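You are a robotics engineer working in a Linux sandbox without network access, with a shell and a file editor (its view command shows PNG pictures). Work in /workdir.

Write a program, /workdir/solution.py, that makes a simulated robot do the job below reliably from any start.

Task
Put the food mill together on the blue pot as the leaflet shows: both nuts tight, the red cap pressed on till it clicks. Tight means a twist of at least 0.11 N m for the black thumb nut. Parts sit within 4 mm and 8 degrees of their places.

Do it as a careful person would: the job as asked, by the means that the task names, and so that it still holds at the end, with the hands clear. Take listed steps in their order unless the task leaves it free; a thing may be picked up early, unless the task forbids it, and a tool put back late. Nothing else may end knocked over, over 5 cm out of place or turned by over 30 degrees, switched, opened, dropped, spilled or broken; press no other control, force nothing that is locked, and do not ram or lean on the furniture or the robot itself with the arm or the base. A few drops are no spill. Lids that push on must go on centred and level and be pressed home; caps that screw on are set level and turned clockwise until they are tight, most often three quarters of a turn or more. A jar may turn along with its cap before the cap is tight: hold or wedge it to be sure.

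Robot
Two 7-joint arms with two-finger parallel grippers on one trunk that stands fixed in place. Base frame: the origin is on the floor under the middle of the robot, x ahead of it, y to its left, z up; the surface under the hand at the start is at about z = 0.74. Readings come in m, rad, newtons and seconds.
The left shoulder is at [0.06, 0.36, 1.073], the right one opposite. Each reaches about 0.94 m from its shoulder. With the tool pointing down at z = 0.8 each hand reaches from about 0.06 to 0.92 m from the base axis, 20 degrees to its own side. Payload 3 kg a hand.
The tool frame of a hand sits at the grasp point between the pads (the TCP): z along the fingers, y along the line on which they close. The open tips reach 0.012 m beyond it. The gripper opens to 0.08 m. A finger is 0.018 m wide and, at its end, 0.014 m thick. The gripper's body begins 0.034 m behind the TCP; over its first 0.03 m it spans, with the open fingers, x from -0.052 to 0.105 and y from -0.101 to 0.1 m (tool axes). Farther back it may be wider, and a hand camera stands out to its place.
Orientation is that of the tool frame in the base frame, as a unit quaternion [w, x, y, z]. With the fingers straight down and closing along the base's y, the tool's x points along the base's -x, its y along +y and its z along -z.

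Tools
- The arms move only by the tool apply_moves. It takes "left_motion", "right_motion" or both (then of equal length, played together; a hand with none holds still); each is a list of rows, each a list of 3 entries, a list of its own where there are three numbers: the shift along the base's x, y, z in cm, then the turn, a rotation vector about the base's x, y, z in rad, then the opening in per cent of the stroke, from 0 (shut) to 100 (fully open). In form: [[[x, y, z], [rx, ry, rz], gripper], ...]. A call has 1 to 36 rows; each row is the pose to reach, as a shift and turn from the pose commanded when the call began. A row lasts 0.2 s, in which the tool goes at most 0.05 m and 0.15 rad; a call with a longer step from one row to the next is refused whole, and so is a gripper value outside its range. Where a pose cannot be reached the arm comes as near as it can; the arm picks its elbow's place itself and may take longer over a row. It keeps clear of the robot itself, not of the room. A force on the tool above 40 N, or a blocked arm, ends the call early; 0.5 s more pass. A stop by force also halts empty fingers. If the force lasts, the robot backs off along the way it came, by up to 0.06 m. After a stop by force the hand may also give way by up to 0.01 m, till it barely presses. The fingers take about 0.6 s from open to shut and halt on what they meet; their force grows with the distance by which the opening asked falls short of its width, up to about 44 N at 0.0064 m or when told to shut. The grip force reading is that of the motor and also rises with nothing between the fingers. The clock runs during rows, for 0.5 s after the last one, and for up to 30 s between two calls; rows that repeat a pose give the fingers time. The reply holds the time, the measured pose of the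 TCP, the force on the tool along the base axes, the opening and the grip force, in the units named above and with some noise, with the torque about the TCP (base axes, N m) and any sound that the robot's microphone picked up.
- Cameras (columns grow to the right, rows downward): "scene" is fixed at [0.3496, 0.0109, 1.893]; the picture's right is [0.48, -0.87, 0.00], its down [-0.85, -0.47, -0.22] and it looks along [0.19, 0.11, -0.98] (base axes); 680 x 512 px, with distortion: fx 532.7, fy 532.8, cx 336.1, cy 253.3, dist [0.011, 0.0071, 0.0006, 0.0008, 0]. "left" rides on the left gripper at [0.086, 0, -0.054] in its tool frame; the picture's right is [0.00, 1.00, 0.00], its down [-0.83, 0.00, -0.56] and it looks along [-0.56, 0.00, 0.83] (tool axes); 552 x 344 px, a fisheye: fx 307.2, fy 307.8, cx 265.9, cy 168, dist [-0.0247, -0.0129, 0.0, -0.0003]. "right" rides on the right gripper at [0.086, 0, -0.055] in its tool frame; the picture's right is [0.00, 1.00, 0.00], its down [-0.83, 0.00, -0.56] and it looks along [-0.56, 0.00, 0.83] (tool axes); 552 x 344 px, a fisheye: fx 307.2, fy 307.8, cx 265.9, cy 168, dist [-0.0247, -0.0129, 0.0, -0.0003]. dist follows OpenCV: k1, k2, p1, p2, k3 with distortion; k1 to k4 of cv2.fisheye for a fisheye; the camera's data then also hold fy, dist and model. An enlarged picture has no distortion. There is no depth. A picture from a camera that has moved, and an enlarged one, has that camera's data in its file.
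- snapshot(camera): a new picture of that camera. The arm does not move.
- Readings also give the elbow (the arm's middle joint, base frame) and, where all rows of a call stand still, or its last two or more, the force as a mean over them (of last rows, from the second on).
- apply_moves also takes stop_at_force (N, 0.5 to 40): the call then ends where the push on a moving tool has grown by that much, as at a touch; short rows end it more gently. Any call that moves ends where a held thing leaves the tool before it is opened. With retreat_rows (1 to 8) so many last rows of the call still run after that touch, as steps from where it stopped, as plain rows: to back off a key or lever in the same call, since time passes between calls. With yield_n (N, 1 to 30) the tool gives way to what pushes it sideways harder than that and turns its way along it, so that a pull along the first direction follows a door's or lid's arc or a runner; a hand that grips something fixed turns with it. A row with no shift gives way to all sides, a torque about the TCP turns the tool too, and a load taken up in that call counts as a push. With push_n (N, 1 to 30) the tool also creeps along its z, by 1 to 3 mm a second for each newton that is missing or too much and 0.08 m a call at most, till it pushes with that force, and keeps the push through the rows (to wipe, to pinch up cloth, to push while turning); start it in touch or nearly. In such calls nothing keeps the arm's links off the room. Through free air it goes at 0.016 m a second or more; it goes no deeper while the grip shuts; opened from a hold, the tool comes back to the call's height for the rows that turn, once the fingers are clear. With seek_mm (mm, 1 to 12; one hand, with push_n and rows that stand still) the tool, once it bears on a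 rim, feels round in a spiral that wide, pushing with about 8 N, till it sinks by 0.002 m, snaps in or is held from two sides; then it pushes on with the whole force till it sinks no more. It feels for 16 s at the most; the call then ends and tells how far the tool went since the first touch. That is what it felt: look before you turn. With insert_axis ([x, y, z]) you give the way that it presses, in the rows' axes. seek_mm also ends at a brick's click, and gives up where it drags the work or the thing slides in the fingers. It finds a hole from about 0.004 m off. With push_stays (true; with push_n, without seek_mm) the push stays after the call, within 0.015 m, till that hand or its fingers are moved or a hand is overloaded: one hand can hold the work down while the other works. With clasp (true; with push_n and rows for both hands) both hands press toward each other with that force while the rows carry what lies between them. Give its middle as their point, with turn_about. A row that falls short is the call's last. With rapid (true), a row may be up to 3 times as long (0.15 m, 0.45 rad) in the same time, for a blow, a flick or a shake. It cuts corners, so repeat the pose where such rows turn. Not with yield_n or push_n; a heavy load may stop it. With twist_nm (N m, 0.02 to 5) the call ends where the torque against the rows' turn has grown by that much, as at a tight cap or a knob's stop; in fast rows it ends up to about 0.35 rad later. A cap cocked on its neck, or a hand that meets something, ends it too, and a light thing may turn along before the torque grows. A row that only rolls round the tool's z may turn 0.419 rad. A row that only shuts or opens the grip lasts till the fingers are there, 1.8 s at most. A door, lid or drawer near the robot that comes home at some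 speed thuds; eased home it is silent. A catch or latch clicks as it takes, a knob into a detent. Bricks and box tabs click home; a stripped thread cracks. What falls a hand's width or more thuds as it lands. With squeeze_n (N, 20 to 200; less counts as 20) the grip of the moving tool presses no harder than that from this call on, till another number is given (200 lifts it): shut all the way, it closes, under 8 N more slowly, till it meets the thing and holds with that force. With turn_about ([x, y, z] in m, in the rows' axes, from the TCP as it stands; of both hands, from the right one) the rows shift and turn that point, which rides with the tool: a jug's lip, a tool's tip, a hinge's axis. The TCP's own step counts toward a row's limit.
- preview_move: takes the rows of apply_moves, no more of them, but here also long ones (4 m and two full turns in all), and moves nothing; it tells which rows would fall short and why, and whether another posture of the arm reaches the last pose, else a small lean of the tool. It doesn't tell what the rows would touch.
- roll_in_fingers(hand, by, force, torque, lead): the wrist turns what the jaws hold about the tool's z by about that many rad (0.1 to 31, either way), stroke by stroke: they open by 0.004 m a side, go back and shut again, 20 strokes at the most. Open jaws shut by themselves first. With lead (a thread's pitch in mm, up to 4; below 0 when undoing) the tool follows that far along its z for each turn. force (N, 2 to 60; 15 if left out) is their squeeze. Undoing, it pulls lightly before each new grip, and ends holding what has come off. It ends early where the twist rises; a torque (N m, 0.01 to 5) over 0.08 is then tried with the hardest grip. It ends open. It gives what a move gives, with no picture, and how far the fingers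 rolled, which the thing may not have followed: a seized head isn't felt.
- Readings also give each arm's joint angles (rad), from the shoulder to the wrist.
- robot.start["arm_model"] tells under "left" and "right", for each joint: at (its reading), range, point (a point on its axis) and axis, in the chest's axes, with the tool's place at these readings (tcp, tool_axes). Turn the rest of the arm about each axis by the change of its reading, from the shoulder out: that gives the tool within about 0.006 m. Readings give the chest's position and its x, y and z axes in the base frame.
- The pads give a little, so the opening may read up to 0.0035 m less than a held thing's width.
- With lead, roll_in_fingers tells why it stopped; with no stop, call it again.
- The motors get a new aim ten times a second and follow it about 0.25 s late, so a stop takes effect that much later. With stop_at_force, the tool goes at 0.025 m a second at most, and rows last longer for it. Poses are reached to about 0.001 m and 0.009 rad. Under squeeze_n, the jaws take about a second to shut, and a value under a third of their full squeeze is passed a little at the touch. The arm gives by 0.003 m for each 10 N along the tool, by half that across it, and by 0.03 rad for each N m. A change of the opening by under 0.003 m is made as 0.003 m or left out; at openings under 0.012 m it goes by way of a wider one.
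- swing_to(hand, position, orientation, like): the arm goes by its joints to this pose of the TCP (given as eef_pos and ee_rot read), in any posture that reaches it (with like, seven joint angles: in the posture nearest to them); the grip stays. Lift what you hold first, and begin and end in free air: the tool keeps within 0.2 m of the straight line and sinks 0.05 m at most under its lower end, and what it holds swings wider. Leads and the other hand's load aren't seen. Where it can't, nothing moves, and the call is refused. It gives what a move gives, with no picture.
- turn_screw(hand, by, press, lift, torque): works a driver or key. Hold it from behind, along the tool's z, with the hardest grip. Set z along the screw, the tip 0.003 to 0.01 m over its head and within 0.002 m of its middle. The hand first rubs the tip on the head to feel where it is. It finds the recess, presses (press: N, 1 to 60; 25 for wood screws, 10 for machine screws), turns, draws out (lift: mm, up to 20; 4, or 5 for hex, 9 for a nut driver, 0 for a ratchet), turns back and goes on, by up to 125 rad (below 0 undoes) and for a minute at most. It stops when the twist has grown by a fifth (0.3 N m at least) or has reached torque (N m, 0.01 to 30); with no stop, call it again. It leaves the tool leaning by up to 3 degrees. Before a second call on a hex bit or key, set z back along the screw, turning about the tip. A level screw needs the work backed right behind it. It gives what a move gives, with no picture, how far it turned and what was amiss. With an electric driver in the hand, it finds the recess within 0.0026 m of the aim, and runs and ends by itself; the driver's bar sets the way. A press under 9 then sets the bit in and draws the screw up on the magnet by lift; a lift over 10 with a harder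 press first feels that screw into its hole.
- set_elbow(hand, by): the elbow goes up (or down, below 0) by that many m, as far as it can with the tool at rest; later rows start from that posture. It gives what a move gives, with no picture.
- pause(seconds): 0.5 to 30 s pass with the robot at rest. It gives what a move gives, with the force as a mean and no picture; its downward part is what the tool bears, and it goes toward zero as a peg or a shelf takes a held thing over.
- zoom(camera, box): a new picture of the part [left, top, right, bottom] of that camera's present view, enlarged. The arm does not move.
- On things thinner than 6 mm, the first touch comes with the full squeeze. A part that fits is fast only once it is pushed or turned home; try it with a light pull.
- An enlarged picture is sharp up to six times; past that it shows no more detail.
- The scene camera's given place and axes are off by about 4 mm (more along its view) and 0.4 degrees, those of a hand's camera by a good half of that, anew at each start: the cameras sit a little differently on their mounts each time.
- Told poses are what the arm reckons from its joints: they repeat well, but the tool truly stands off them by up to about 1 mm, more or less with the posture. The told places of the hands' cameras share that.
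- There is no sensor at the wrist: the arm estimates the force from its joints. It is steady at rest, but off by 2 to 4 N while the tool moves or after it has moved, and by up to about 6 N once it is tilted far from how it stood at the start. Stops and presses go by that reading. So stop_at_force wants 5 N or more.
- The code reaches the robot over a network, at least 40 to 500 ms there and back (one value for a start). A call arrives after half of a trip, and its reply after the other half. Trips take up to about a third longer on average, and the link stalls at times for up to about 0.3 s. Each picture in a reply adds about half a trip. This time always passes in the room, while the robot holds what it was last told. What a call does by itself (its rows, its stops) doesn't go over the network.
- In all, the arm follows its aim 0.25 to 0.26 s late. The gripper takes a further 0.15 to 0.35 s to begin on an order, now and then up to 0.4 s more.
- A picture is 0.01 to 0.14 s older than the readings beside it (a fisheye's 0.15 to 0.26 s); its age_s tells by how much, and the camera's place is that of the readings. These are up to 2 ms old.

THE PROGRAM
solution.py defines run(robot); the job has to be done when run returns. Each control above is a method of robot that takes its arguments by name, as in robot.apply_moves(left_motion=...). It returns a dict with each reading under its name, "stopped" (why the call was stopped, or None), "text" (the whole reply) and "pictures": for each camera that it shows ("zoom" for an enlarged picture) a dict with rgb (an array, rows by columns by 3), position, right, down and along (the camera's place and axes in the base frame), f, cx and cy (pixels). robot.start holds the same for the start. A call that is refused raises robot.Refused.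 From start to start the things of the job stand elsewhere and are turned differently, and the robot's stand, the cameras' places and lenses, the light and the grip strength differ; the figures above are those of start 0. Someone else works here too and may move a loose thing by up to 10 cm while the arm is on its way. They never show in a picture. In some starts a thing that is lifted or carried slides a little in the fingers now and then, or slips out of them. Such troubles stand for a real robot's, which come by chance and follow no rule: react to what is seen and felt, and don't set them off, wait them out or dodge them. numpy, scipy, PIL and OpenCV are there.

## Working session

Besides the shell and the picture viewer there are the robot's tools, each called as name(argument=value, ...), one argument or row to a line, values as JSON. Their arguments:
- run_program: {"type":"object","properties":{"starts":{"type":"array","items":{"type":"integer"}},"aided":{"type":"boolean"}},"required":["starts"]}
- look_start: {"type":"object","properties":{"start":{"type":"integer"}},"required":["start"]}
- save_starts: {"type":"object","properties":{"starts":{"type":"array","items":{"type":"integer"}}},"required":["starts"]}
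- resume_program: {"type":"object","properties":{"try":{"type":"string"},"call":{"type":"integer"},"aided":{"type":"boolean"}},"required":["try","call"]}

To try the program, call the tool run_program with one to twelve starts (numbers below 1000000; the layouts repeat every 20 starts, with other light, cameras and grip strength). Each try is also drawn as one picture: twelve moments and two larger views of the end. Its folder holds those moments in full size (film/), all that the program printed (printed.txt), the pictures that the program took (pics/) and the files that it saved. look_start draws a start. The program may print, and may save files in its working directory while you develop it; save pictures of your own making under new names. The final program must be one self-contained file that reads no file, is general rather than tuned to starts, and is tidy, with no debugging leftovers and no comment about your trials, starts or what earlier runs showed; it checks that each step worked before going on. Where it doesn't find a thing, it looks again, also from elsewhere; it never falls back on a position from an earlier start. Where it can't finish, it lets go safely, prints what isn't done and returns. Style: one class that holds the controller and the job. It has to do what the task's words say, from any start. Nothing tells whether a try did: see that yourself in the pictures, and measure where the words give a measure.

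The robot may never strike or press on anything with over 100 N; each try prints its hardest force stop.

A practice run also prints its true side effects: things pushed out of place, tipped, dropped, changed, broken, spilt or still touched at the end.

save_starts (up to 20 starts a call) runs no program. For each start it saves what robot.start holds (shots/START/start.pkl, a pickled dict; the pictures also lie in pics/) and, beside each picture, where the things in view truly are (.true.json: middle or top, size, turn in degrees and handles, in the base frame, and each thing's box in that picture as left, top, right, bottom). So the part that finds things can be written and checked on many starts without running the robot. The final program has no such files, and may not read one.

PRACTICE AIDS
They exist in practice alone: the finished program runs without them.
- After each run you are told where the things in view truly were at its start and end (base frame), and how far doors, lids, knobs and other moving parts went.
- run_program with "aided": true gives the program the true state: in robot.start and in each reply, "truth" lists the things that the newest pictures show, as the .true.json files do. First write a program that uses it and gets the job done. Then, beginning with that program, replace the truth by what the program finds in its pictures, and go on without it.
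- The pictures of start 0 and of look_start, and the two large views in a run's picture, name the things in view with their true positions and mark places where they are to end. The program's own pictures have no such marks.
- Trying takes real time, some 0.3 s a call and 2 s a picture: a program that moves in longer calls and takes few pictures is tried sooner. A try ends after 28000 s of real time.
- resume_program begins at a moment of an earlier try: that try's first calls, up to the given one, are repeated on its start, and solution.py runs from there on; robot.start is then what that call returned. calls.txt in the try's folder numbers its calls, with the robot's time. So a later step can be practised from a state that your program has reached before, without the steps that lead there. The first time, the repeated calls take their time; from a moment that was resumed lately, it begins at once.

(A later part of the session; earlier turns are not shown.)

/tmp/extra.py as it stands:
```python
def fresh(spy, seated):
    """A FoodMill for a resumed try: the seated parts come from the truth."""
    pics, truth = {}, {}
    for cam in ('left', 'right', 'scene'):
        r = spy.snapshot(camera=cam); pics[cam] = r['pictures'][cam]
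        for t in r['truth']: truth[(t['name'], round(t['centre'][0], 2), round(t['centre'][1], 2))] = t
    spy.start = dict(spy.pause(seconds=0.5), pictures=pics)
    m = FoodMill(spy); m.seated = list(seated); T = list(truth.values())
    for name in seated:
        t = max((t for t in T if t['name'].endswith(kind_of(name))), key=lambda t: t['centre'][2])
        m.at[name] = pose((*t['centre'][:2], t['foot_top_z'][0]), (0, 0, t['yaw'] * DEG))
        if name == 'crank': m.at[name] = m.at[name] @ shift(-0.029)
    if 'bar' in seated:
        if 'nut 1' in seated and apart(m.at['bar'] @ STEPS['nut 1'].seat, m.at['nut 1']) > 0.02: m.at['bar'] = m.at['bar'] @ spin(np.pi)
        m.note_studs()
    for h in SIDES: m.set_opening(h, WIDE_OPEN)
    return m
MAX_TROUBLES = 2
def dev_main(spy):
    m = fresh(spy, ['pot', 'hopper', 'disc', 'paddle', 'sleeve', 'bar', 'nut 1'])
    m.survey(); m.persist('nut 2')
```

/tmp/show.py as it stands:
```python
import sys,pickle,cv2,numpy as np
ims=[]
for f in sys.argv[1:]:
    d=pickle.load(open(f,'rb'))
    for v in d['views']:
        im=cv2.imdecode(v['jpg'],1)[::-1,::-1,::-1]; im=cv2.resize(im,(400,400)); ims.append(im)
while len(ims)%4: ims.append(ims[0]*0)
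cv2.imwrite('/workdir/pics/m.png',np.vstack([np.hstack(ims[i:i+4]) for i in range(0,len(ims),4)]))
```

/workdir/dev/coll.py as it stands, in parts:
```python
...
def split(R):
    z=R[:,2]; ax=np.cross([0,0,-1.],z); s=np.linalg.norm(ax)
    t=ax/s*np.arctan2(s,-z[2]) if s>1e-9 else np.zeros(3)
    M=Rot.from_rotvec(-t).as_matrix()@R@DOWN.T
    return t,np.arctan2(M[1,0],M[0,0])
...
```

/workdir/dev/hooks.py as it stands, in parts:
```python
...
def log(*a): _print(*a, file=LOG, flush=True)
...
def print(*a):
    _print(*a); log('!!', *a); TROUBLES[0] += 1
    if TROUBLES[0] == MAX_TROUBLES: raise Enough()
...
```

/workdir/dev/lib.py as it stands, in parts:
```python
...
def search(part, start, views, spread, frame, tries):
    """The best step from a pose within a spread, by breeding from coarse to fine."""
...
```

```bash
cd /workdir/runs; python3 /tmp/show.py 053_start160/fit373_nut.pkl 053_start169/fit175_nut.pkl 053_start160/fit328_sleeve.pkl 053_start163/fit159_sleeve.pkl 053_start177/fit127_sleeve.pkl 053_start169/fit385_sleeve.pkl 053_start165/fit191_cap.pkl 053_start162/fit212_nut.pkl; cd ..; python3 - <<'E'
import glob,re,numpy as np,collections
E=collections.defaultdict(list)
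for f in glob.glob('runs/0[345]*/log.txt'):
    L=open(f).read().split('\n')
    for i,l in enumerate(L):
        if l.startswith('pick '):
            nxt=[x for x in L[i+1:i+5] if x.startswith('  fit')]
            if not nxt: continue
            m=re.search(r' (\w+) q=([\d.]+) at.*moved \[(.*?)\].*err \[(.*?)\]',nxt[0])
            if m and float(m[2])>0.5:
                e=np.array(m[4].split(),float); mv=np.array(m[3].split(),float)
                if np.abs(e).max()<8: E[m[1]].append((e[2],e[2]-mv[2]))
for k,v in E.items():
    v=np.array(v); print(k,len(v),'after',v[:,0].mean().round(2),v[:,0].std().round(2),np.abs(v[:,0]).max().round(1),'before',v[:,1].mean().round(2),v[:,1].std().round(2),np.abs(v[:,1]).max().round(1))
E
```

```text
hopper 57 after 0.34 0.41 1.1 before 0.12 0.41 1.0
disc 94 after 0.0 0.45 1.8 before 0.1 0.48 1.2
paddle 92 after 0.06 0.42 1.1 before -0.14 0.65 1.7
sleeve 50 after 0.05 0.39 1.6 before 0.09 0.47 1.1
bar 45 after -0.52 0.39 1.1 before -0.25 0.52 1.5
nut 111 after 0.31 1.49 4.0 before 0.04 0.56 1.5
crank 74 after 0.06 0.62 2.1 before -0.05 0.72 2.0
cap 65 after 0.06 0.49 1.8 before 0.12 0.53 1.4
```

View /workdir/pics/m.png

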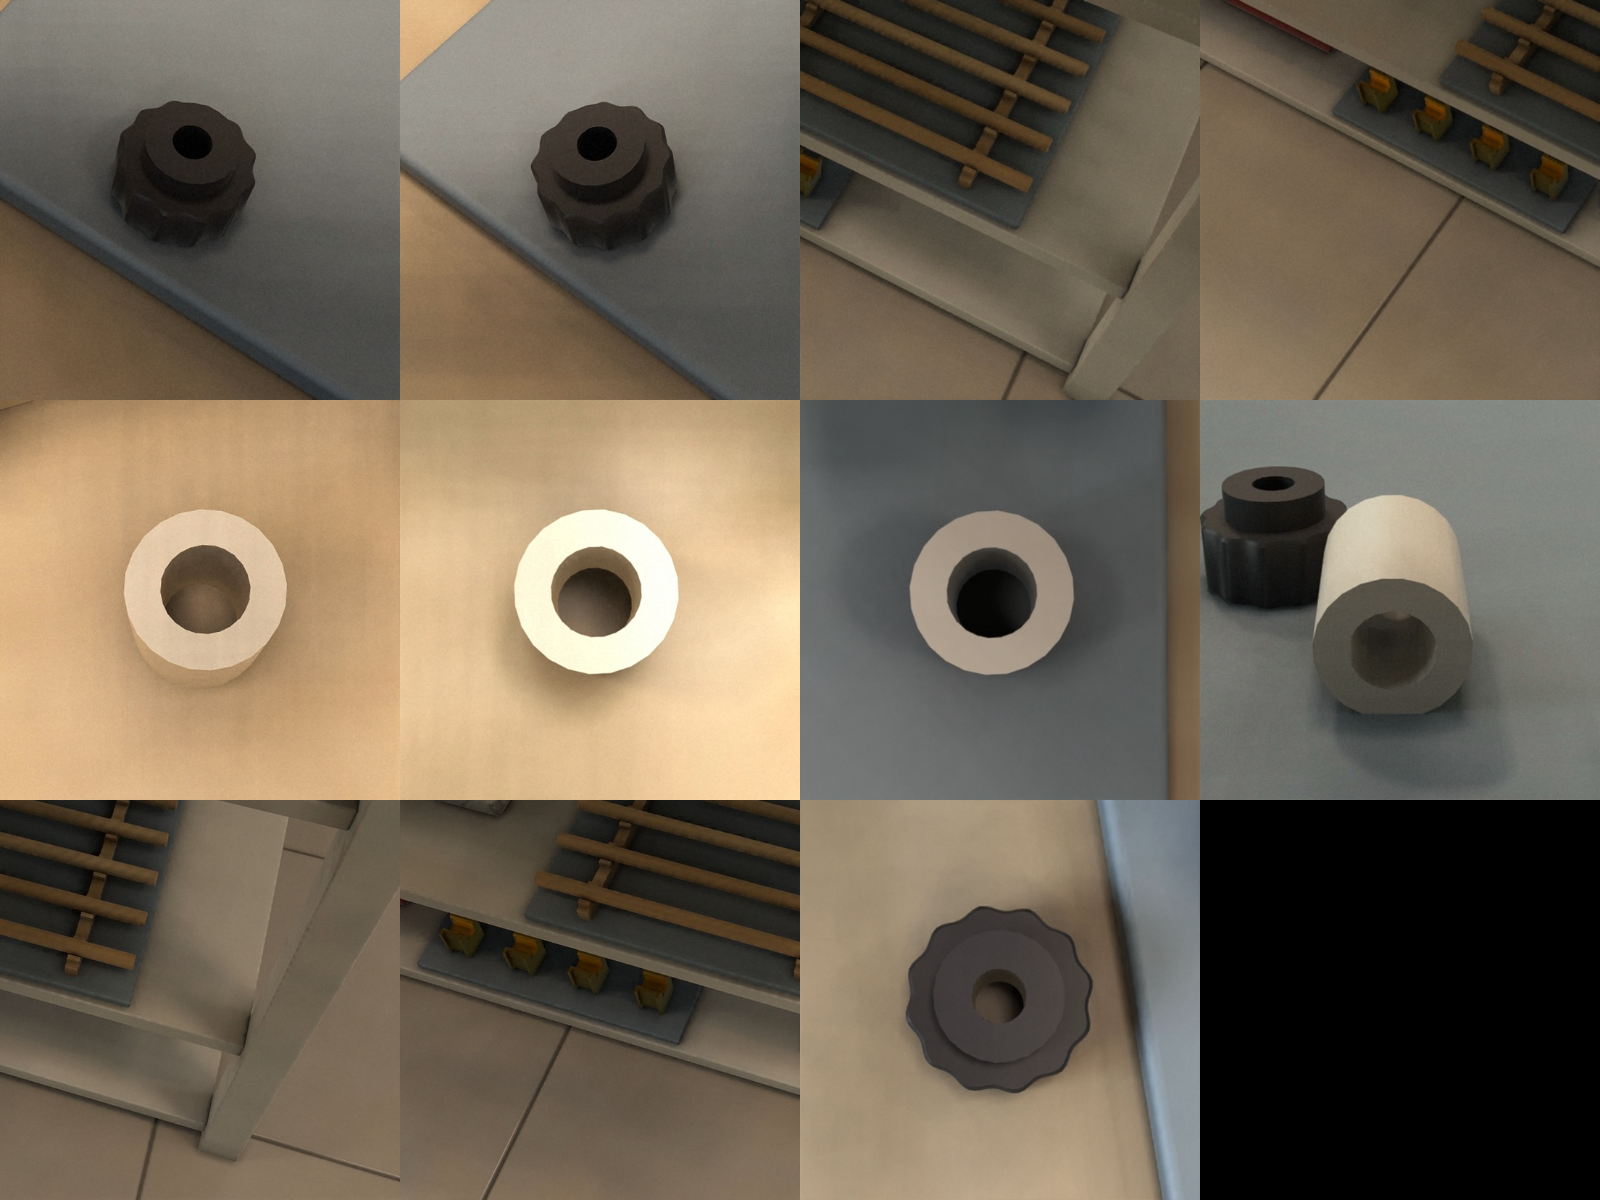

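```bash
cd /workdir && ls && wc -l src/* && cat build.sh
```

```text
__pycache__
build.sh
dev
log.txt
old
pics
runs
shots
solution.py
src
start0
summ.py
   84 src/10_geometry.py
  210 src/20_models.py
  204 src/30_vision.py
  124 src/35_survey.py
   76 src/40_arms.py
  126 src/45_steps.py
  772 src/50_job.py
 1596 total
#!/bin/bash
# ./build.sh -> final; ./build.sh dev [extra.py] -> with logging hooks; ./build.sh lib -> only dev/lib.py
cd /workdir
cat src/*.py > dev/lib.py
if [ "$1" = lib ]; then python3 -m py_compile dev/lib.py; exit; fi
if [ "$1" = dev ]; then cat src/*.py dev/hooks.py $2 > solution.py; else cat src/*.py > solution.py; fi
python3 -m py_compile solution.py && wc -l solution.py
```

```bash
cd /workdir && cat src/50_job.py | sed -n 1,520p
```

```text
# --------------------------------------------------------------------- job

class FoodMill:
    """Drives the robot through the job. A step that goes wrong raises RuntimeError and is begun again."""

    def __init__(self, robot):
        self.robot, self.reply = robot, robot.start
        self.lenses = {hand: robot.start["pictures"][hand] for hand in SIDES}
        self.mounts = {hand: inverse(self.tool(hand)) @ told_camera(self.lenses[hand]) for hand in SIDES}
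        self.calibrated = set()
        self.openings = {hand: WIDE_OPEN for hand in SIDES}
        self.at = {}
        self.seated = []
        self.free_spots = []
        self.tried = {hand: [] for hand in SIDES}
        self.load = None
        self.clicked = False
        self.pot_slid = np.zeros(2)

    # ------------------------------------------------------------- moving

    def tool(self, hand):
        w, x, y, z = self.reply[hand + "_ee_rot"]
        return pose(self.reply[hand + "_eef_pos"], Rotation.from_quat([x, y, z, w]).as_rotvec())

    def width(self, hand):
        return self.reply[hand + "_gripper_width"]

    def send(self, hand, steps, **options):
        """Play rows of shifts and turns; returns why they were stopped, if they were."""
        percent = float(np.clip(100 * self.openings[hand] / WIDE_OPEN, 0, 100))
        rows = [[(100 * np.asarray(way, float)).tolist(), np.asarray(turn, float).tolist(), percent]
                for way, turn in steps]
        self.reply = self.robot.apply_moves(**{hand + "_motion": rows}, **options)
        self.clicked |= any(sound in str(self.reply.get("heard")) for sound in ("click", "snap"))
        if self.load and self.width(self.load.hand) < STEPS[self.load.name].width / 2:
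            raise RuntimeError(f"the {self.load.name} slipped out of the fingers")
        return self.reply["stopped"]

    def follow(self, hand, poses, batch=22, **options):
        base = self.tool(hand)
        for first in range(0, len(poses), batch):
            part = poses[first:first + batch]
            stopped = self.send(hand, [((at - base)[:3, 3], rotvec(at @ inverse(base))) for at in part], **options)
            if stopped:
                return stopped
            base = part[-1]
        return None

    def go(self, hand, *stations, step=45 * MM, settle=STEADY_ROWS):
        """Move through stations in free air, and stand for so many rows while the arm stops swaying."""
        poses = through(hand, self.tool(hand), stations, step)
        stopped = self.follow(hand, poses + poses[-1:] * settle)
        if stopped or length((self.tool(hand) - stations[-1])[:3, 3]) > 8 * MM:
            raise RuntimeError(stopped or f"the {hand} arm fell short")

    def home_in(self, hand, goal):
        """Take a pose as exactly as the arm can."""
        for _ in range(4):
            self.go(hand, goal, step=15 * MM)
            if length((self.tool(hand) - goal)[:2, 3]) < 0.25 * MM:
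                break

    def feel(self, hand, goal, force=6, step=MM):
        """Move slowly toward a pose; true if the tool met something on the way."""
        way = length((goal - self.tool(hand))[:3, 3])
        poses = leg(hand, self.tool(hand), goal, max(step, way / 33))
        return bool(self.follow(hand, poses + poses[-1:], batch=36, stop_at_force=force))

    def set_opening(self, hand, opening):
        self.openings[hand] = opening
        self.send(hand, [(np.zeros(3), np.zeros(3))])

    def clearance(self, hand, tool, opening, without=None, load=None):
        """The least gap between the hand in a pose, with its load, and all that is known."""
        clouds = [carry(at, shape_of(name).cloud) for name, at in self.at.items()
                  if name != without and apart(at, tool) < 0.3 + 2 * shape_of(name).radius]
        cloud = np.vstack(clouds + [np.zeros((1, 3))])
        least = length(cloud - wrist_of(hand, tool)).min() - 70 * MM
        cloud = cloud[length(cloud - tool[:3, 3]) < 0.24]
        least = gap(HAND_BODY + finger_solids(opening), carry(inverse(tool), cloud)).min(initial=least)
        if load:
            least = gap(shape_of(load.name).solids, carry(inverse(tool @ load.pose), cloud)).min(initial=least)
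        return least

    def has_room(self, hand, tool, load=None):
        """Whether an arm can take a pose, with its open hand and its load well clear of everything."""
        return (np.isfinite(strain(hand, tool))
                and self.clearance(hand, tool, WIDE_OPEN, load and load.name, load) > 12 * MM)

    def travel(self, hand, goal, settle=STEADY_ROWS):
        """Go to a pose over the top of everything, with the other hand out of the way and room for a load to sag."""
        if goal is not PARKS[hand]:
            self.park("right" if hand == "left" else "left")
        start, opening = self.tool(hand), self.openings[hand] or self.width(hand)
        lowest = TABLE + (0.13 if apart(start, goal) > 0.05 else 0.05)
        sagged = shift(z=-SAG if self.load and apart(start, goal) > 0.08 else 0)
        for height in np.arange(max(min(start[2, 3], goal[2, 3]), lowest), 1.2, 0.02):
            rise, sink = at_height(start, max(height, start[2, 3])), at_height(goal, max(height, goal[2, 3]))
            way = detour(hand, rise, sink)
            if all(self.clearance(hand, sagged @ tool, opening, load=self.load) > 12 * MM
                   for tool in [rise] + through(hand, rise, way + [sink], 25 * MM)[:-1]):
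                break
        up, down = ([high] if high[2, 3] > low[2, 3] + MM else [] for high, low in ((rise, start), (sink, goal)))
        self.go(hand, *up, *way, *down, goal, settle=settle)

    def twisted(self, hand):
        """Whether an arm's elbow has wandered far from the top."""
        return abs(self.reply[hand + "_joint angles"][2]) > 0.7

    def park(self, hand):
        """Take an arm aside, and put its elbow back up."""
        if apart(self.tool(hand), PARKS[hand]) > 0.02:
            self.travel(hand, PARKS[hand], settle=0)
        if self.twisted(hand):
            x, y, z, w = Rotation.from_matrix(PARKS[hand][:3, :3]).as_quat().tolist()
            self.reply = self.robot.swing_to(hand=hand, position=PARKS[hand][:3, 3].tolist(),
                                             orientation=[w, x, y, z], like=PARK_JOINTS)

    # ------------------------------------------------------------- seeing

    def view(self, hand, point, radius, without=None):
        """An enlarged picture of the surroundings of a point."""
        tool, lens = self.tool(hand), self.lenses[hand]
        camera = tool @ self.mounts[hand]
        local = carry(inverse(camera), point)
        half = max(np.arctan2(radius, length(local)) * lens["f"], 46)
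        middle, size = fisheye_pixels(lens, local), np.array(lens["rgb"].shape[1::-1])
        low = np.clip(middle - half, 0, size - 92)
        box = np.r_[low, np.clip(middle + half, low + 92, size)]
        picture = self.robot.zoom(camera=hand, box=[int(side) for side in box])["pictures"]["zoom"]
        things = dict(self.at, **({self.load.name: tool @ self.load.pose} if self.load else {}))
        hidden = (without, "leaflet", "hopper" if without in ("bar", "stud 1", "stud 2") else None)
        blockers = [(shape_of(name).solids, at) for name, at in things.items()
                    if name not in hidden and length(at[:2, 3] - point[:2]) < 0.2]
        return make_view(picture, camera, [(finger_solids(self.width(hand)), tool)] + blockers)

    def view_of(self, name, hand, margin):
        part = shape_of(name)
        return self.view(hand, carry(self.at[name], part.middle), max(0.85 * part.radius + margin, 25 * MM), name)

    def calibrate(self, hand):
        """Find how the camera truly sits, from the finger tips in its picture."""
        tool, opening = self.tool(hand), self.width(hand)
        views = [self.view(hand, carry(tool, (0, side * (opening / 2 + 7 * MM), 0)), 22 * MM) for side in (-1, 1)]
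        for view in views:
            view.blockers = []
        seen, quality = fit(finger_shape(opening), tool, views, [7 * MM] * 3 + [0.15 * DEG] * 3,
                            views[0].camera, tries=8000)
        if quality > 0.7:
            self.mounts[hand] = inverse(seen) @ views[0].camera
            self.calibrated.add(hand)

    def refine(self, name, views, *spread, tries=1500):
        """Fit a thing near where it is thought to be; returns the pose and the fit's quality."""
        start = self.at[name]
        part = SHAPES["bar on hopper"] if name == "bar" and name in self.seated else shape_of(name)
        at, quality = fit(part, start, views, spread_of(name, *spread), start @ shift(*shape_of(name).middle), tries)
        return at, quality * looks_like(kind_of(name), at, views[0])

    def identify(self, name, views):
        """Fit a thing whose place is only roughly known; a small loose one may lie any way up."""
        best = self.refine(name, views, 4, 5, 3, 15, tries=3000)
        on_table = self.at[name][2, 3] < TABLE + 40 * MM
        if on_table and kind_of(name) in LEANS:
            return self.try_leans(name, views, best)
        if best[1] > (0.95 if on_table else 0.75):
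            return best
        wider = self.refine(name, views, 8, 8, 18, 15, tries=15000)
        best = wider if wider[1] > best[1] + 0.04 else best
        widest = best if best[1] > 0.75 else self.refine(name, views, 20, 12, 33, 90, tries=100000)
        return widest if widest[1] > max(best[1] + 0.04, 0.75) else best

    def try_leans(self, name, views, best):
        """Better a small part's fit by trying each way in which it can lie on the table."""
        kind, part = kind_of(name), shape_of(name)
        middle = shift(*carry(self.at[name], part.middle)[:2], TABLE + BOARD / 2 + 11 * MM)
        for lean in LEANS[kind]:
            lying = 0 < lean < 180
            if lying and best[1] > 0.75:
                break
            for heading in np.arange(8 if lying else 1) * 45 * DEG:
                centre = middle @ spin(heading) @ pitch(lean * DEG)
                at, quality = fit(part, centre @ shift(*-part.middle), views,
                                  spread_of(name, 9, 9, 26 if lying else 8, 15), centre, 6000)
                if quality > best[1] + 0.04 and looks_like(kind, at, views[0]):
                    best = at, quality
        return (right_way_round(best[0], views), best[1]) if kind == "cap" else best

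    def viewpoints(self, name):
        """Hands, each with a pair of poses from which to look at a thing, the nearest first."""
        part = shape_of(name)
        middle = carry(self.at[name], part.middle)
        found = []
        for hand in SIDES:
            bearing = azimuth(hand, middle)
            for turn in (0, -1.1, 1.1):
                for back in (0, 0.05, 0.1, 0.15):
                    tool = (shift(*middle) @ spin(bearing) @ shift(-back, 0, 0.09 + part.radius)
                            @ spin(turn) @ TOOL_DOWN)
                    aside = LOOK_ASIDE * (levelled(self.at[name]) if name == "bar" else tool)[:2, 1]
                    pair = [shift(*side * aside) @ tool for side in (1, -1)]
                    if all(self.has_room(hand, station) for station in pair):
                        cost = length(middle - SHOULDERS[hand]) + apart(tool, self.tool(hand)) + abs(turn) / 10
                        found.append((cost + 3 * back, hand, pair))
                        break
        return [(hand, pair) for _, hand, pair in sorted(found, key=lambda entry: entry[0])]

    def inspect(self, name):
        """Look closely at a thing where it is thought to be; true if it is there."""
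        for hand, pair in self.viewpoints(name)[:2]:
            self.openings[hand], views = WIDE_OPEN, []
            for station in pair:
                self.travel(hand, station)
                views.append(self.view_of(name, hand, 22 * MM))
            at, quality = self.identify(name, views)
            if quality > 0.57:
                self.at[name] = levelled(at) if tilt_of(at) < 2.5 * DEG else at
                return True
        return False

    def search_for(self, name):
        """Survey the table, twice if need be, and inspect the likeliest places; true if the thing is at one."""
        for offset in (0.03, -0.03):
            table, false_leads = self.survey(offset), []
            while name in self.at:
                if self.inspect(name):
                    return True
                false_leads.append(self.at.pop(name))
                if len(false_leads) < 3:
                    self.note_best_match(table, name, false_leads)
        return False

    def locate(self, name):
        """Make sure of a thing's pose, searching the table if it isn't where it was."""
        if name in self.at and self.inspect(name):
            return
        last_seen, found = self.at.pop(name, None), False
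        try:
            found = self.search_for(name)
        finally:
            if not found and last_seen is not None:
                self.at[name] = last_seen
        if not found:
            raise RuntimeError(f"the {name} is nowhere to be seen")

    def find_mill(self):
        """Look for the mill as far as it is built; its parts have moved as one."""
        name = next((name for name in ("bar", "hopper") if name in self.seated), "pot")
        before = self.at.get(name, np.eye(4))
        covered = name == "pot" and "hopper" in self.at and apart(self.at["hopper"], before) < 0.06
        if covered and self.inspect("hopper"):
            return
        self.locate(name)
        turn = wrap(yaw_of(self.at[name]) - yaw_of(before), np.pi)
        self.note_mill_moved(pose(np.r_[self.at[name][:2, 3], 0], turn * UP) @ shift(*-before[:2, 3]), name)
        if name != "pot":
            if not self.sits(name):
                raise RuntimeError(f"the {name} has come off its seat")
            self.at[name] = at_height(self.at[name], before[2, 3])

    def note_mill_moved(self, change, without=None):
        for name in {*self.seated, "stud 1", "stud 2"} & set(self.at) - {without}:
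            self.at[name] = change @ self.at[name]

    def note_studs(self):
        for number in "12":
            self.at["stud " + number] = self.at["bar"] @ STEPS["nut " + number].seat

    def update(self, name, views, roughly):
        """Note a thing's pose anew. A stud that doesn't show well stays where the bar puts it."""
        kind = kind_of(name)
        if kind == "stud":
            spread = (2, 1, 0.1, 0)
        elif roughly:
            spread = (5, 2, 4, 15) if kind in TINTS else (5, 2, 1, 5)
        else:
            spread = (1.5, 1, 0.5, 1)
        at, quality = self.refine(name, views, *spread, tries=3000 if roughly else 1500)
        if quality > 0.45:
            self.at[name] = at
        elif kind != "stud":
            raise RuntimeError(f"the {name} is no longer where it was")

    def look_around(self, hand, names, station):
        """Fit things, and the load, to views from both sides, and again with one from the middle.

        station(side) gives the tool's pose before it is moved to that side.
        """
        sightings = {name: [] for name in names}
        for side in (1, -1, 0):
            tool = station(side)
            tool = shift(*side * LOOK_ASIDE * tool[:2, 1]) @ tool
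            if side and not np.isfinite(strain(hand, tool)):
                tool = shift(*(SHOULDERS[hand] - tool[:3, 3])[:2] * 0.05) @ tool
            self.travel(hand, tool)
            if self.load and side >= 0:
                self.measure_load()
            for name, views in sightings.items():
                views.append(self.view_of(name, hand, 10 * MM))
                if name in ("paddle", "disc"):
                    top = carry(self.at[name], (0, 0, shape_of(name).height))
                    views.append(self.view(hand, top, 25 * MM, name))
                if side <= 0:
                    self.update(name, views, roughly=side < 0)
                if name == "bar":
                    self.note_studs()

    def survey(self, offset=0.0):
        """Fly both cameras over the table and note where the loose things are."""
        shots = []
        for hand, lanes in (("right", (-0.32, -0.10)), ("left", (0.12, 0.34, 0.56))):
            stations = [(0.40, 22), (0.55, 22), (0.65, 3)]
            self.openings[hand] = WIDE_OPEN
            for y in lanes:
                for x, lean in stations:
                    tool = pitch(lean * DEG) @ TOOL_DOWN
                    tool[:3, 3] = (x + offset / 2, y + offset, 1.12) - (tool @ self.mounts[hand])[:3, 3]
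                    self.travel(hand, tool, settle=1)
                    if hand not in self.calibrated:
                        self.calibrate(hand)
                    shots.append((hand, self.robot.snapshot(camera=hand)["pictures"][hand], self.tool(hand)))
                stations.reverse()
        table = table_map([(picture, tool @ self.mounts[hand]) for hand, picture, tool in shots],
                          (0.2, -0.62), (1.02, 0.8))
        self.at = {name: self.at[name] for name in self.seated if name in self.at}
        for name in ("leaflet", "hopper", "pot", "bar", "crank", "disc", "cap", "nut 1", "nut 2",
                     "paddle", "sleeve", "bush"):
            if name not in self.at:
                self.note_best_match(table, name)
        self.free_spots = free_spots(table, [at[:2, 3] for name, at in self.at.items() if name != "leaflet"],
                                     self.free_spots)
        return table

    def note_best_match(self, table, name, false_leads=()):
        kind, part = kind_of(name), shape_of(name)
        matches = [] if kind in ("nut", "cap") else outline_matches(table, kind)
        matches = [match for match in matches if match[0] > {"leaflet": 0.25, "sleeve": 0.3, "bush": 0.3}.get(kind, 0)]
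        for _, at in matches + (tint_matches(table, kind) if kind in TINTS else []):
            middle = carry(at, part.middle)[:2]
            taken = any(length(carry(there, shape_of(other).cloud)[:, :2] - middle).min() < 11 * MM
                        for other, there in self.at.items()
                        if (other, kind) != ("paddle", "bush") and not {name, other} <= set(self.seated))
            if not taken and not any(apart(at, lead) < 10 * MM for lead in false_leads):
                self.at[name] = at
                return

    # ----------------------------------------------------------- planning

    def lift_for(self, name):
        """How far a part has to go straight up to come free."""
        return STEPS[name].entry + 5 * MM if self.at[name][2, 3] > TABLE + 40 * MM else 15 * MM

    def grasps(self, name, most_pitch):
        """Ways to take a part, as (cost, hand, tool pose in the part's frame, pitch), the best first."""
        at, part, opening = self.at[name], shape_of(name), STEPS[name].width + FINGER_PLAY
        floor = max(TABLE, carry(at, part.cloud)[:, 2].min() - MM)
        tips = np.array([(x, y, FINGER_TIP) for x in (-9 * MM, 9 * MM) for y in (-0.03, 0.03)])
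        found = []
        for grasp, angle, extra in ways_to_hold(name, at):
            grasp = grasp @ shift(z=-np.clip(floor + 2 * MM - carry(at @ grasp, tips)[:, 2].min(), 0, 3 * MM))
            tool = at @ grasp
            if abs(angle) > most_pitch or carry(tool, HAND_CORNERS)[:, 2].min() < TABLE + BOARD + 1.5 * MM:
                continue
            if gap(HAND_BODY + finger_solids(opening), carry(inverse(grasp), part.cloud)).min() < MM:
                continue
            hover = tool @ shift(z=-PICK_GAP)
            stations = [tool, shift(z=self.lift_for(name)) @ tool] + [shift(z=rise) @ hover for rise in (0, 0.05, 0.1)]
            for hand in SIDES:
                cost, around = extra + max(strain(hand, tool), strain(hand, hover)), np.inf
                for station in stations:
                    if np.isfinite(cost) and around > MM:
                        around = min(around, self.clearance(hand, station, opening, without=name))
                cost += 3 * sum(apart(tool, tried) < 6 * MM and length(rotvec(inverse(tried) @ tool)) < 25 * DEG
                                for tried in self.tried[hand])
                if np.isfinite(cost) and around > MM:
                    found.append((cost + max(0, 1 - around / (20 * MM)) * 2, hand, grasp, angle))
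        return sorted(found, key=lambda entry: entry[0])

    def upright_grasp(self, name, height, opening, turn_step=30 * DEG):
        """The easiest hand and upright tool pose, in the part's frame, on the axis of a seated part."""
        found = []
        for hand in SIDES:
            for turn in np.arange(0, 2 * np.pi, turn_step):
                grasp = shift(z=height) @ spin(turn) @ TOOL_DOWN
                tool = levelled(self.at[name]) @ grasp
                around = self.clearance(hand, tool, opening, without=name)
                found.append((strain(hand, tool) + max(0, 1 - around / (5 * MM)), hand, grasp))
        return min(found, key=lambda entry: entry[0])[1:]

    def seat(self, name, yaw=0.0):
        """Where a part belongs, turned as near to a yaw as the leaflet allows."""
        spec = STEPS[name]
        entry = (self.at[spec.base] @ spec.seat @ shift(z=spec.entry))[:3, 3]
        if spec.guide in self.at:
            guide = self.at[spec.guide]
            entry[:2] = carry(guide, (0, 0, entry[2] - guide[2, 3]))[:2]
        if name in ("paddle", "bar", "crank"):
            wanted = yaw_of(self.at["paddle"]) + np.pi / 2 if name == "crank" else yaw_of(self.at["hopper"])
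            yaw += wrap(wanted - yaw, np.pi)
        return pose(entry - spec.entry * UP, yaw * UP)

    def plan_fitting(self, name):
        """The hand, grasp and final yaw with which a part can go straight to its seat, if any."""
        spec, best = STEPS[name], (np.inf, None)
        yaws = {round(wrap(yaw_of(self.seat(name, yaw))), 3) for yaw in np.arange(24) * 15 * DEG}
        if name == "hopper":
            yaws = azimuth("left", self.at["pot"][:3, 3]) + np.array([-105, -90, -75, 75, 90, 105]) * DEG
        seats = [(yaw, self.seat(name, yaw)) for yaw in sorted(yaws)]
        for cost, hand, grasp, angle in self.grasps(name, 25 * DEG):
            cost += abs(angle) / (15 * DEG) + handicap(name, grasp)
            if cost >= best[0]:
                continue
            options = [(max(strain(hand, seat @ shift(z=rise) @ grasp) for rise in (0, spec.entry + 0.08)), yaw, seat)
                       for yaw, seat in seats]
            for extra, yaw, seat in sorted(options, key=lambda entry: entry[0]):
                if cost + extra >= best[0]:
                    break
                tool = seat @ shift(z=spec.drop) @ grasp
                if self.clearance(hand, tool, spec.width + 10 * MM, without=name) > 0.7 * MM:
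                    best = cost + extra, (hand, grasp, yaw)
        return best[1]

    def resting_spots(self, name, origin):
        """Free spots for a part within the left hand's reach, each with a cost, the best first."""
        radius = length(shape_of(name).cloud[:, :2]).max()
        others = np.vstack([carry(at, shape_of(other).cloud)[:, :2] for other, at in self.at.items() if other != name])
        found = []
        for spot, flat in self.free_spots:
            room = length(others - spot).min() - radius
            cost = strain("left", pose(np.r_[spot, TABLE], azimuth("left", spot) * UP) @ TOOL_DOWN)
            cost += length(spot - origin[:2, 3]) + max(0, 1 - room / 0.07) + max(0, 1 - flat / (radius + 0.02))
            if np.isfinite(cost):
                found.append((cost, spot))
        return sorted(found, key=lambda entry: entry[0])

    def plan_transfer(self, name):
        """The hand, grasp and resting pose, if any, that make a part easier to take: nearer, upright, or turned."""
        part, best = shape_of(name), (np.inf, None)
        spots = self.resting_spots(name, self.at[name])[:40:2]
        for cost, hand, grasp, angle in self.grasps(name, np.pi):
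            tilt, extra = release_tilt(name, grasp, angle)
            cost += extra
            load = SimpleNamespace(name=name, pose=inverse(grasp))
            stance = pose(turn=grasp[:3, 1] * tilt)
            stance[2, 3] = TABLE - carry(stance, part.cloud)[:, 2].min()
            for extra, spot in spots:
                for heading in np.arange(12) * 30 * DEG * (cost + extra < best[0]):
                    rest = shift(*spot) @ spin(heading) @ stance
                    total = cost + extra + strain(hand, rest @ grasp)
                    if name == "crank":
                        total += strain("left", levelled(rest) @ TOOL_DOWN)
                    if total < best[0] and self.has_room(hand, rest @ grasp, load):
                        best = total, (hand, grasp, rest)
        return best[1]

    def plan_slide(self, slide):
        """The hand and grasp on the hopper's rim, if any, for a slide of the mill; held at its side, it swivels."""
        best = np.inf, None
        for cost, hand, grasp, _ in self.grasps("hopper", 0):
            tool = self.at["hopper"] @ grasp
            x, y = (tool - self.at["hopper"])[:2, 3]
            cost += 3 * abs(np.sin(np.arctan2(y, x) - np.arctan2(slide[1], slide[0])))
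            end = shift(*slide) @ tool
            if (cost < best[0] and np.isfinite(strain(hand, end))
                    and self.clearance(hand, end, 20 * MM, without="hopper") > 5 * MM):
                best = cost, (hand, grasp)
        return best[1]

    # ----------------------------------------------------------- handling

    def close_on(self, name, hand, tool, width):
        """Bring the open fingers down around a part, and shut them. A board's edge may stop them a little high."""
        for play in (FINGER_PLAY, FINGER_PLAY / 3):
            self.openings[hand] = width + play
            self.go(hand, tool @ shift(z=-28 * MM), step=15 * MM, settle=1)
            self.feel(hand, tool, force=8, step=3 * MM)
            arrived = length((self.tool(hand) - tool)[:3, 3]) < (7 if kind_of(name) in TINTS else 4) * MM
            if arrived:
                self.set_opening(hand, 0)
                break
        if not arrived or not -2.5 * MM < self.width(hand) - width < (5 if name == "crank" else 2.5) * MM:
            self.let_go(name, hand)
            raise RuntimeError(f"the fingers missed the {name}")

    def let_go(self, name, hand):
        """Open as wide as there is room for, and draw back."""
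        openings = STEPS[name].width + np.array([36, 26, 16]) * MM
        roomy = [wide for wide in openings if self.clearance(hand, self.tool(hand), wide, without=name) > 3 * MM]
        self.set_opening(hand, max(roomy, default=STEPS[name].width + 11 * MM))
        self.go(hand, self.tool(hand) @ shift(z=-PICK_GAP), step=15 * MM, settle=0)

    def approach(self, name, hand, grasp):
        """Hover at a part and look once more at how it lies."""
        self.openings[hand] = STEPS[name].width + FINGER_PLAY + 20 * MM * (name != "hopper")
        self.travel(hand, self.at[name] @ grasp @ shift(z=-PICK_GAP))
        at, quality = self.refine(name, [self.view_of(name, hand, 12 * MM)], 4, 3,
                                  1.5 if tilt_of(self.at[name]) < 35 * DEG else 4, 3)
        if quality < 0.5:
            raise RuntimeError(f"the {name} is no longer where it was")
        self.at[name] = levelled(at) if tilt_of(self.at[name]) < 2.5 * DEG else at

    def pick(self, name, hand, grasp):
        self.tried[hand].append(self.at[name] @ grasp)
        self.approach(name, hand, grasp)
        self.close_on(name, hand, self.at[name] @ grasp, STEPS[name].width)
        self.clicked = False
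        lifted, at = shift(z=self.lift_for(name)) @ self.tool(hand), self.at.pop(name)
        self.load = SimpleNamespace(name=name, hand=hand, pose=inverse(self.tool(hand)) @ at, origin=at)
        self.go(hand, lifted, lifted @ shift(z=-PICK_GAP), step=10 * MM, settle=0)

    def measure_load(self):
        """Find how the part lies in the fingers. One that only the widest search finds is about to fall."""
        load = self.load
        tool, part = self.tool(load.hand), shape_of(load.name)
        start = tool @ load.pose
        view = self.view(load.hand, carry(start, part.middle), max(0.9 * part.radius, 35 * MM), load.name)
        closing = start[:3, :3].T @ tool[:3, 1]
```

```bash
cd /workdir && cat src/50_job.py | sed -n 520,780p
```

```text
        closing = start[:3, :3].T @ tool[:3, 1]
        frame = pose(tool[:3, 3], rotvec(start @ spin(np.arctan2(closing[1], closing[0]) - np.pi / 2)))
        fits = (fit(part, start, [view], spread, tool if load.name == "hopper" else frame, tries)
                for spread, tries in slip_searches(load.name))
        at, quality = next(fits)
        for wider in (next(fits), next(fits)):
            if wider[1] > quality + 0.04:
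                at, quality = wider
        firm = quality >= 0.5
        if not firm:
            at, quality = next(fits)
        if firm or quality > 0.6:
            load.pose = inverse(tool) @ at
        if not firm:
            raise RuntimeError(f"the {load.name} doesn't lie in the fingers as it should")

    def release(self):
        load, self.load = self.load, None
        self.at[load.name] = self.tool(load.hand) @ load.pose
        self.let_go(load.name, load.hand)

    def set_down(self, rest):
        """Lower the load onto the table or a board, and let it go; by feel, as it may have slid in the fingers."""
        hand, tool = self.load.hand, rest @ inverse(self.load.pose)
        self.travel(hand, shift(z=0.09) @ tool, settle=0)
        self.feel(hand, shift(z=BOARD + 12 * MM) @ tool, force=9)
        self.feel(hand, shift(z=-2 * MM) @ tool)
        self.release()

    def over(self, name, grasp, height=0.0):
        """The upright tool's pose at a height over its grasp on a seated part."""
        point = carry(self.at[name], grasp[:3, 3])
        return pose(point + height * UP, rotvec(levelled(self.at[name]) @ grasp))

    def over_seat(self, yaw, height):
        """The tool's pose that holds the load at a height over its seat."""
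        return self.seat(self.load.name, yaw) @ shift(z=height) @ inverse(self.load.pose)

    def line_up(self, yaw):
        """Bring the load over its seat, and measure both."""
        name = self.load.name
        spec = STEPS[name]
        top = max(carry(self.at[other], shape_of(other).cloud)[:, 2].max() for other in self.seated)
        high = max(spec.entry + 2 * LOOK_GAP, top + LOOK_GAP - self.seat(name)[2, 3])
        heights = {1: high + SAG, -1: high, 0: spec.entry + LOOK_GAP}
        self.look_around(self.load.hand, filter(None, (spec.base, spec.guide)),
                         lambda side: self.over_seat(yaw, heights[side]))

    def insert(self, yaw, nudge):
        """Lower the load onto its seat by feel, trying a nudge to each side where it catches; true once it is down."""
        hand, spec = self.load.hand, STEPS[self.load.name]
        height = spec.entry
        for way in NUDGES @ self.tool(hand)[:2, :2].T:
            self.home_in(hand, shift(*nudge * way) @ self.over_seat(yaw, height + 2.5 * MM))
            bottom = self.over_seat(yaw, spec.drop or -1.5 * MM)
            self.feel(hand, at_height(self.tool(hand), bottom[2, 3]))
            height = (self.tool(hand) - self.over_seat(yaw, 0))[2, 3]
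            if height < spec.drop + 2.5 * MM:
                return True
        self.go(hand, self.over_seat(yaw, spec.entry + LOOK_GAP), step=10 * MM, settle=0)
        return False

    def eccentricity(self, paddle):
        """The horizontal way from the hopper's axis to the paddle's shoulder."""
        return (carry(paddle, (0, 0, 62 * MM)) - carry(self.at["hopper"], (0, 0, 60 * MM)))[:2]

    def drag_to_middle(self, hand, paddle):
        """With the paddle in the fingers, slide it and the disc to the hopper's axis."""
        change = shift(*-self.eccentricity(paddle))
        self.home_in(hand, change @ self.tool(hand))
        for name in {"disc", "paddle", "sleeve"} & set(self.seated):
            self.at[name] = change @ self.at[name]

    def put_in_place(self, yaw):
        """Fit the load to its seat and let it go."""
        name, hand = self.load.name, self.load.hand
        for nudge in (0.7 * MM, 1.2 * MM):
            self.line_up(yaw)
            if self.insert(yaw, nudge):
                if name == "paddle":
                    self.go(hand, shift(z=MM) @ self.tool(hand), settle=0)
                    self.drag_to_middle(hand, self.tool(hand) @ self.load.pose)
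                self.release()
                return
            if name == "bar" and length(self.eccentricity(self.at["paddle"])) > 0.8 * MM:
                break
        raise RuntimeError(f"the {name} won't go into its place")

    def sits(self, name, rise=None):
        """Whether a part, as last seen, is on its seat or no more than a rise over it."""
        at = self.at[name]
        error = inverse(self.seat(name, yaw_of(at))) @ at
        return (length(error[:2, 3]) < 7 * MM and -5 * MM < error[2, 3] < (rise or STEPS[name].drop + 2.5 * MM)
                and length(rotvec(error)) < {"nut": 25, "crank": 10, "cap": 10}.get(kind_of(name), 5) * DEG)

    # -------------------------------------------------------------- steps

    def install(self, name):
        """Bring a part to its seat, by way of a better spot if need be, until it is seen to sit."""
        self.seated = [other for other in self.seated if other != name]
        if name == "bar" and (name not in self.at or apart(self.at[name], self.at["hopper"]) > 0.05):
            self.centre_paddle()
        for attempt in range(6):
            for hand in filter(self.twisted, SIDES):
                self.park(hand)
            self.locate(name)
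            if self.sits(name):
                self.seated.append(name)
                return
            for planner, finish in ((self.plan_fitting, self.put_in_place), (self.plan_transfer, self.set_down)):
                plan = planner(name)
                if plan:
                    hand, grasp, goal = plan
                    self.pick(name, hand, grasp)
                    finish(goal)
                    break
            else:
                self.make_room(name, (0, 50, -50)[attempt % 3] * DEG)
        raise RuntimeError(f"the {name} doesn't stay in its place")

    def make_room(self, name, veer):
        """Slide the mill by its rim a little away from a part that no hand can get at."""
        away = carry(spin(veer), (self.at["pot"] - self.at[name])[:3, 3])[:2]
        slide = POT_PLAY * away / length(away) - self.pot_slid
        plan = "hopper" in self.seated and 0.07 < length(away) < 0.25 and self.plan_slide(slide)
        if not plan:
            raise RuntimeError(f"no hand can take the {name}")
        hand, grasp = plan
        self.approach("hopper", hand, grasp)
        self.close_on("hopper", hand, self.at["hopper"] @ grasp, STEPS["hopper"].width)
        start = self.tool(hand)
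        self.feel(hand, shift(*slide) @ start, force=15)
        felt = (self.tool(hand) - start)[:2, 3]
        self.pot_slid += felt
        self.note_mill_moved(shift(*felt))
        expected = self.at["pot"]
        self.let_go("hopper", hand)
        self.find_mill()
        self.pot_slid += (self.at["pot"] - expected)[:2, 3]

    def centre_paddle(self):
        """The bar only passes the paddle's shoulder if that is in the middle; take it there by its square."""
        hand, grasp = self.upright_grasp("paddle", 76 * MM, 0.03, 90 * DEG)
        self.openings[hand] = 0.05
        self.look_around(hand, ("hopper", "paddle"), lambda side: self.over("paddle", grasp, PICK_GAP))
        if length(self.eccentricity(self.at["paddle"])) > 0.5 * MM:
            self.close_on("paddle", hand, self.over("paddle", grasp), 6.6 * MM)
            self.drag_to_middle(hand, self.at["paddle"])
            self.let_go("paddle", hand)

    def tighten(self, name):
        """Screw a nut down until the torque no longer turns it, and see that it bears on the bar."""
        spec = STEPS[name]
        hand, grasp = self.upright_grasp(name, spec.grip, spec.width + FINGER_PLAY)
        self.openings[hand] = 0.06
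        self.look_around(hand, [name], lambda side: self.over(name, grasp, 28 * MM))
        self.close_on(name, hand, self.over(name, grasp), spec.width)
        twists = 0
        for _ in range(6):
            self.reply = self.robot.roll_in_fingers(hand=hand, by=20, force=15, torque=NUT_TORQUE, lead=1)
            stopped = self.reply["stopped"] or ""
            twists = twists + 1 if "torque asked" in stopped else 0
            if twists == 2 or (stopped and not twists):
                break
        self.let_go(name, hand)
        self.find_mill()
        if twists < 2:
            raise RuntimeError(f"{name} isn't tight yet")
        self.at[name] = at_height(self.at[name], self.seat(name)[2, 3])
        self.look_around(hand, [name], lambda side: self.over(name, grasp, 28 * MM))
        if not self.sits(name, 2 * MM):
            raise RuntimeError(f"{name} doesn't bear on the bar")

    def press_cap(self, name):
        """Press the cap down with the shut finger tips, harder each time, until it clicks."""
        hand, grasp = self.upright_grasp(name, shape_of(name).height + FINGER_TIP, 0)
        self.openings[hand] = 0
        for force in CAP_FORCES:
            self.travel(hand, self.over(name, grasp, 8 * MM))
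            self.feel(hand, self.over(name, grasp, -15 * MM), force)
            if self.clicked:
                break
        self.travel(hand, self.over(name, grasp, PICK_GAP), settle=0)
        self.openings[hand] = 0.06
        self.look_around(hand, [name], lambda side: self.over(name, grasp, PICK_GAP))
        if not self.sits(name, (3.7 if self.clicked else 1) * MM):
            raise RuntimeError("the cap hasn't clicked home")

    def free_hands(self):
        """Put a load on a free spot, or else back where it was, and open the fingers."""
        load = self.load
        if load and self.width(load.hand) > STEPS[load.name].width / 2:
            foot = np.r_[load.origin[:2, 3], carry(load.origin, shape_of(load.name).cloud)[:, 2].min()]
            rests = (shift(*np.r_[spot, TABLE] - foot) @ load.origin
                     for _, spot in self.resting_spots(load.name, load.origin))
            self.set_down(next((rest for rest in rests if self.has_room(load.hand, rest @ inverse(load.pose), load)),
                               load.origin))
        elif load:
            fell = self.tool(load.hand) @ load.pose
            seat = self.seat(load.name, yaw_of(fell))
            self.load, self.at[load.name] = None, seat if apart(fell, seat) < 0.08 else load.origin
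        for hand in SIDES:
            if self.openings[hand] == 0:
                self.set_opening(hand, self.width(hand) + 30 * MM)

    def recover(self):
        self.free_hands()
        self.find_mill()

    def do_step(self, name):
        """Find the pot, or fit a part and make it fast."""
        if name == "pot":
            self.survey()
            self.locate(name)
            self.seated.append(name)
            return
        self.install(name)
        if kind_of(name) == "nut":
            self.tighten(name)
        if name == "cap":
            self.press_cap(name)

    def persist(self, name):
        """Try a step until it has worked; false if it never does."""
        for attempt in range(12):
            try:
                if attempt:
                    self.recover()
                self.do_step(name)
                return True
            except (RuntimeError, self.robot.Refused) as trouble:
                print(f"{name}: {trouble}")
        return False

    def withdraw(self):
        """Put down whatever is still held, and take both hands away."""
        for action in (self.free_hands, lambda: self.park("left"), lambda: self.park("right")):
            try:
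                action()
            except (RuntimeError, self.robot.Refused) as trouble:
                print(f"taking the hands away: {trouble}")

    def assemble(self):
        """Do the steps in their order, as far as they can be done."""
        steps = ["pot", *STEPS]
        while steps and self.persist(steps[0]):
            steps.pop(0)
        self.withdraw()
        print("not done: " + ", ".join(steps) if steps else "the food mill is together")


def run(robot):
    FoodMill(robot).assemble()
```

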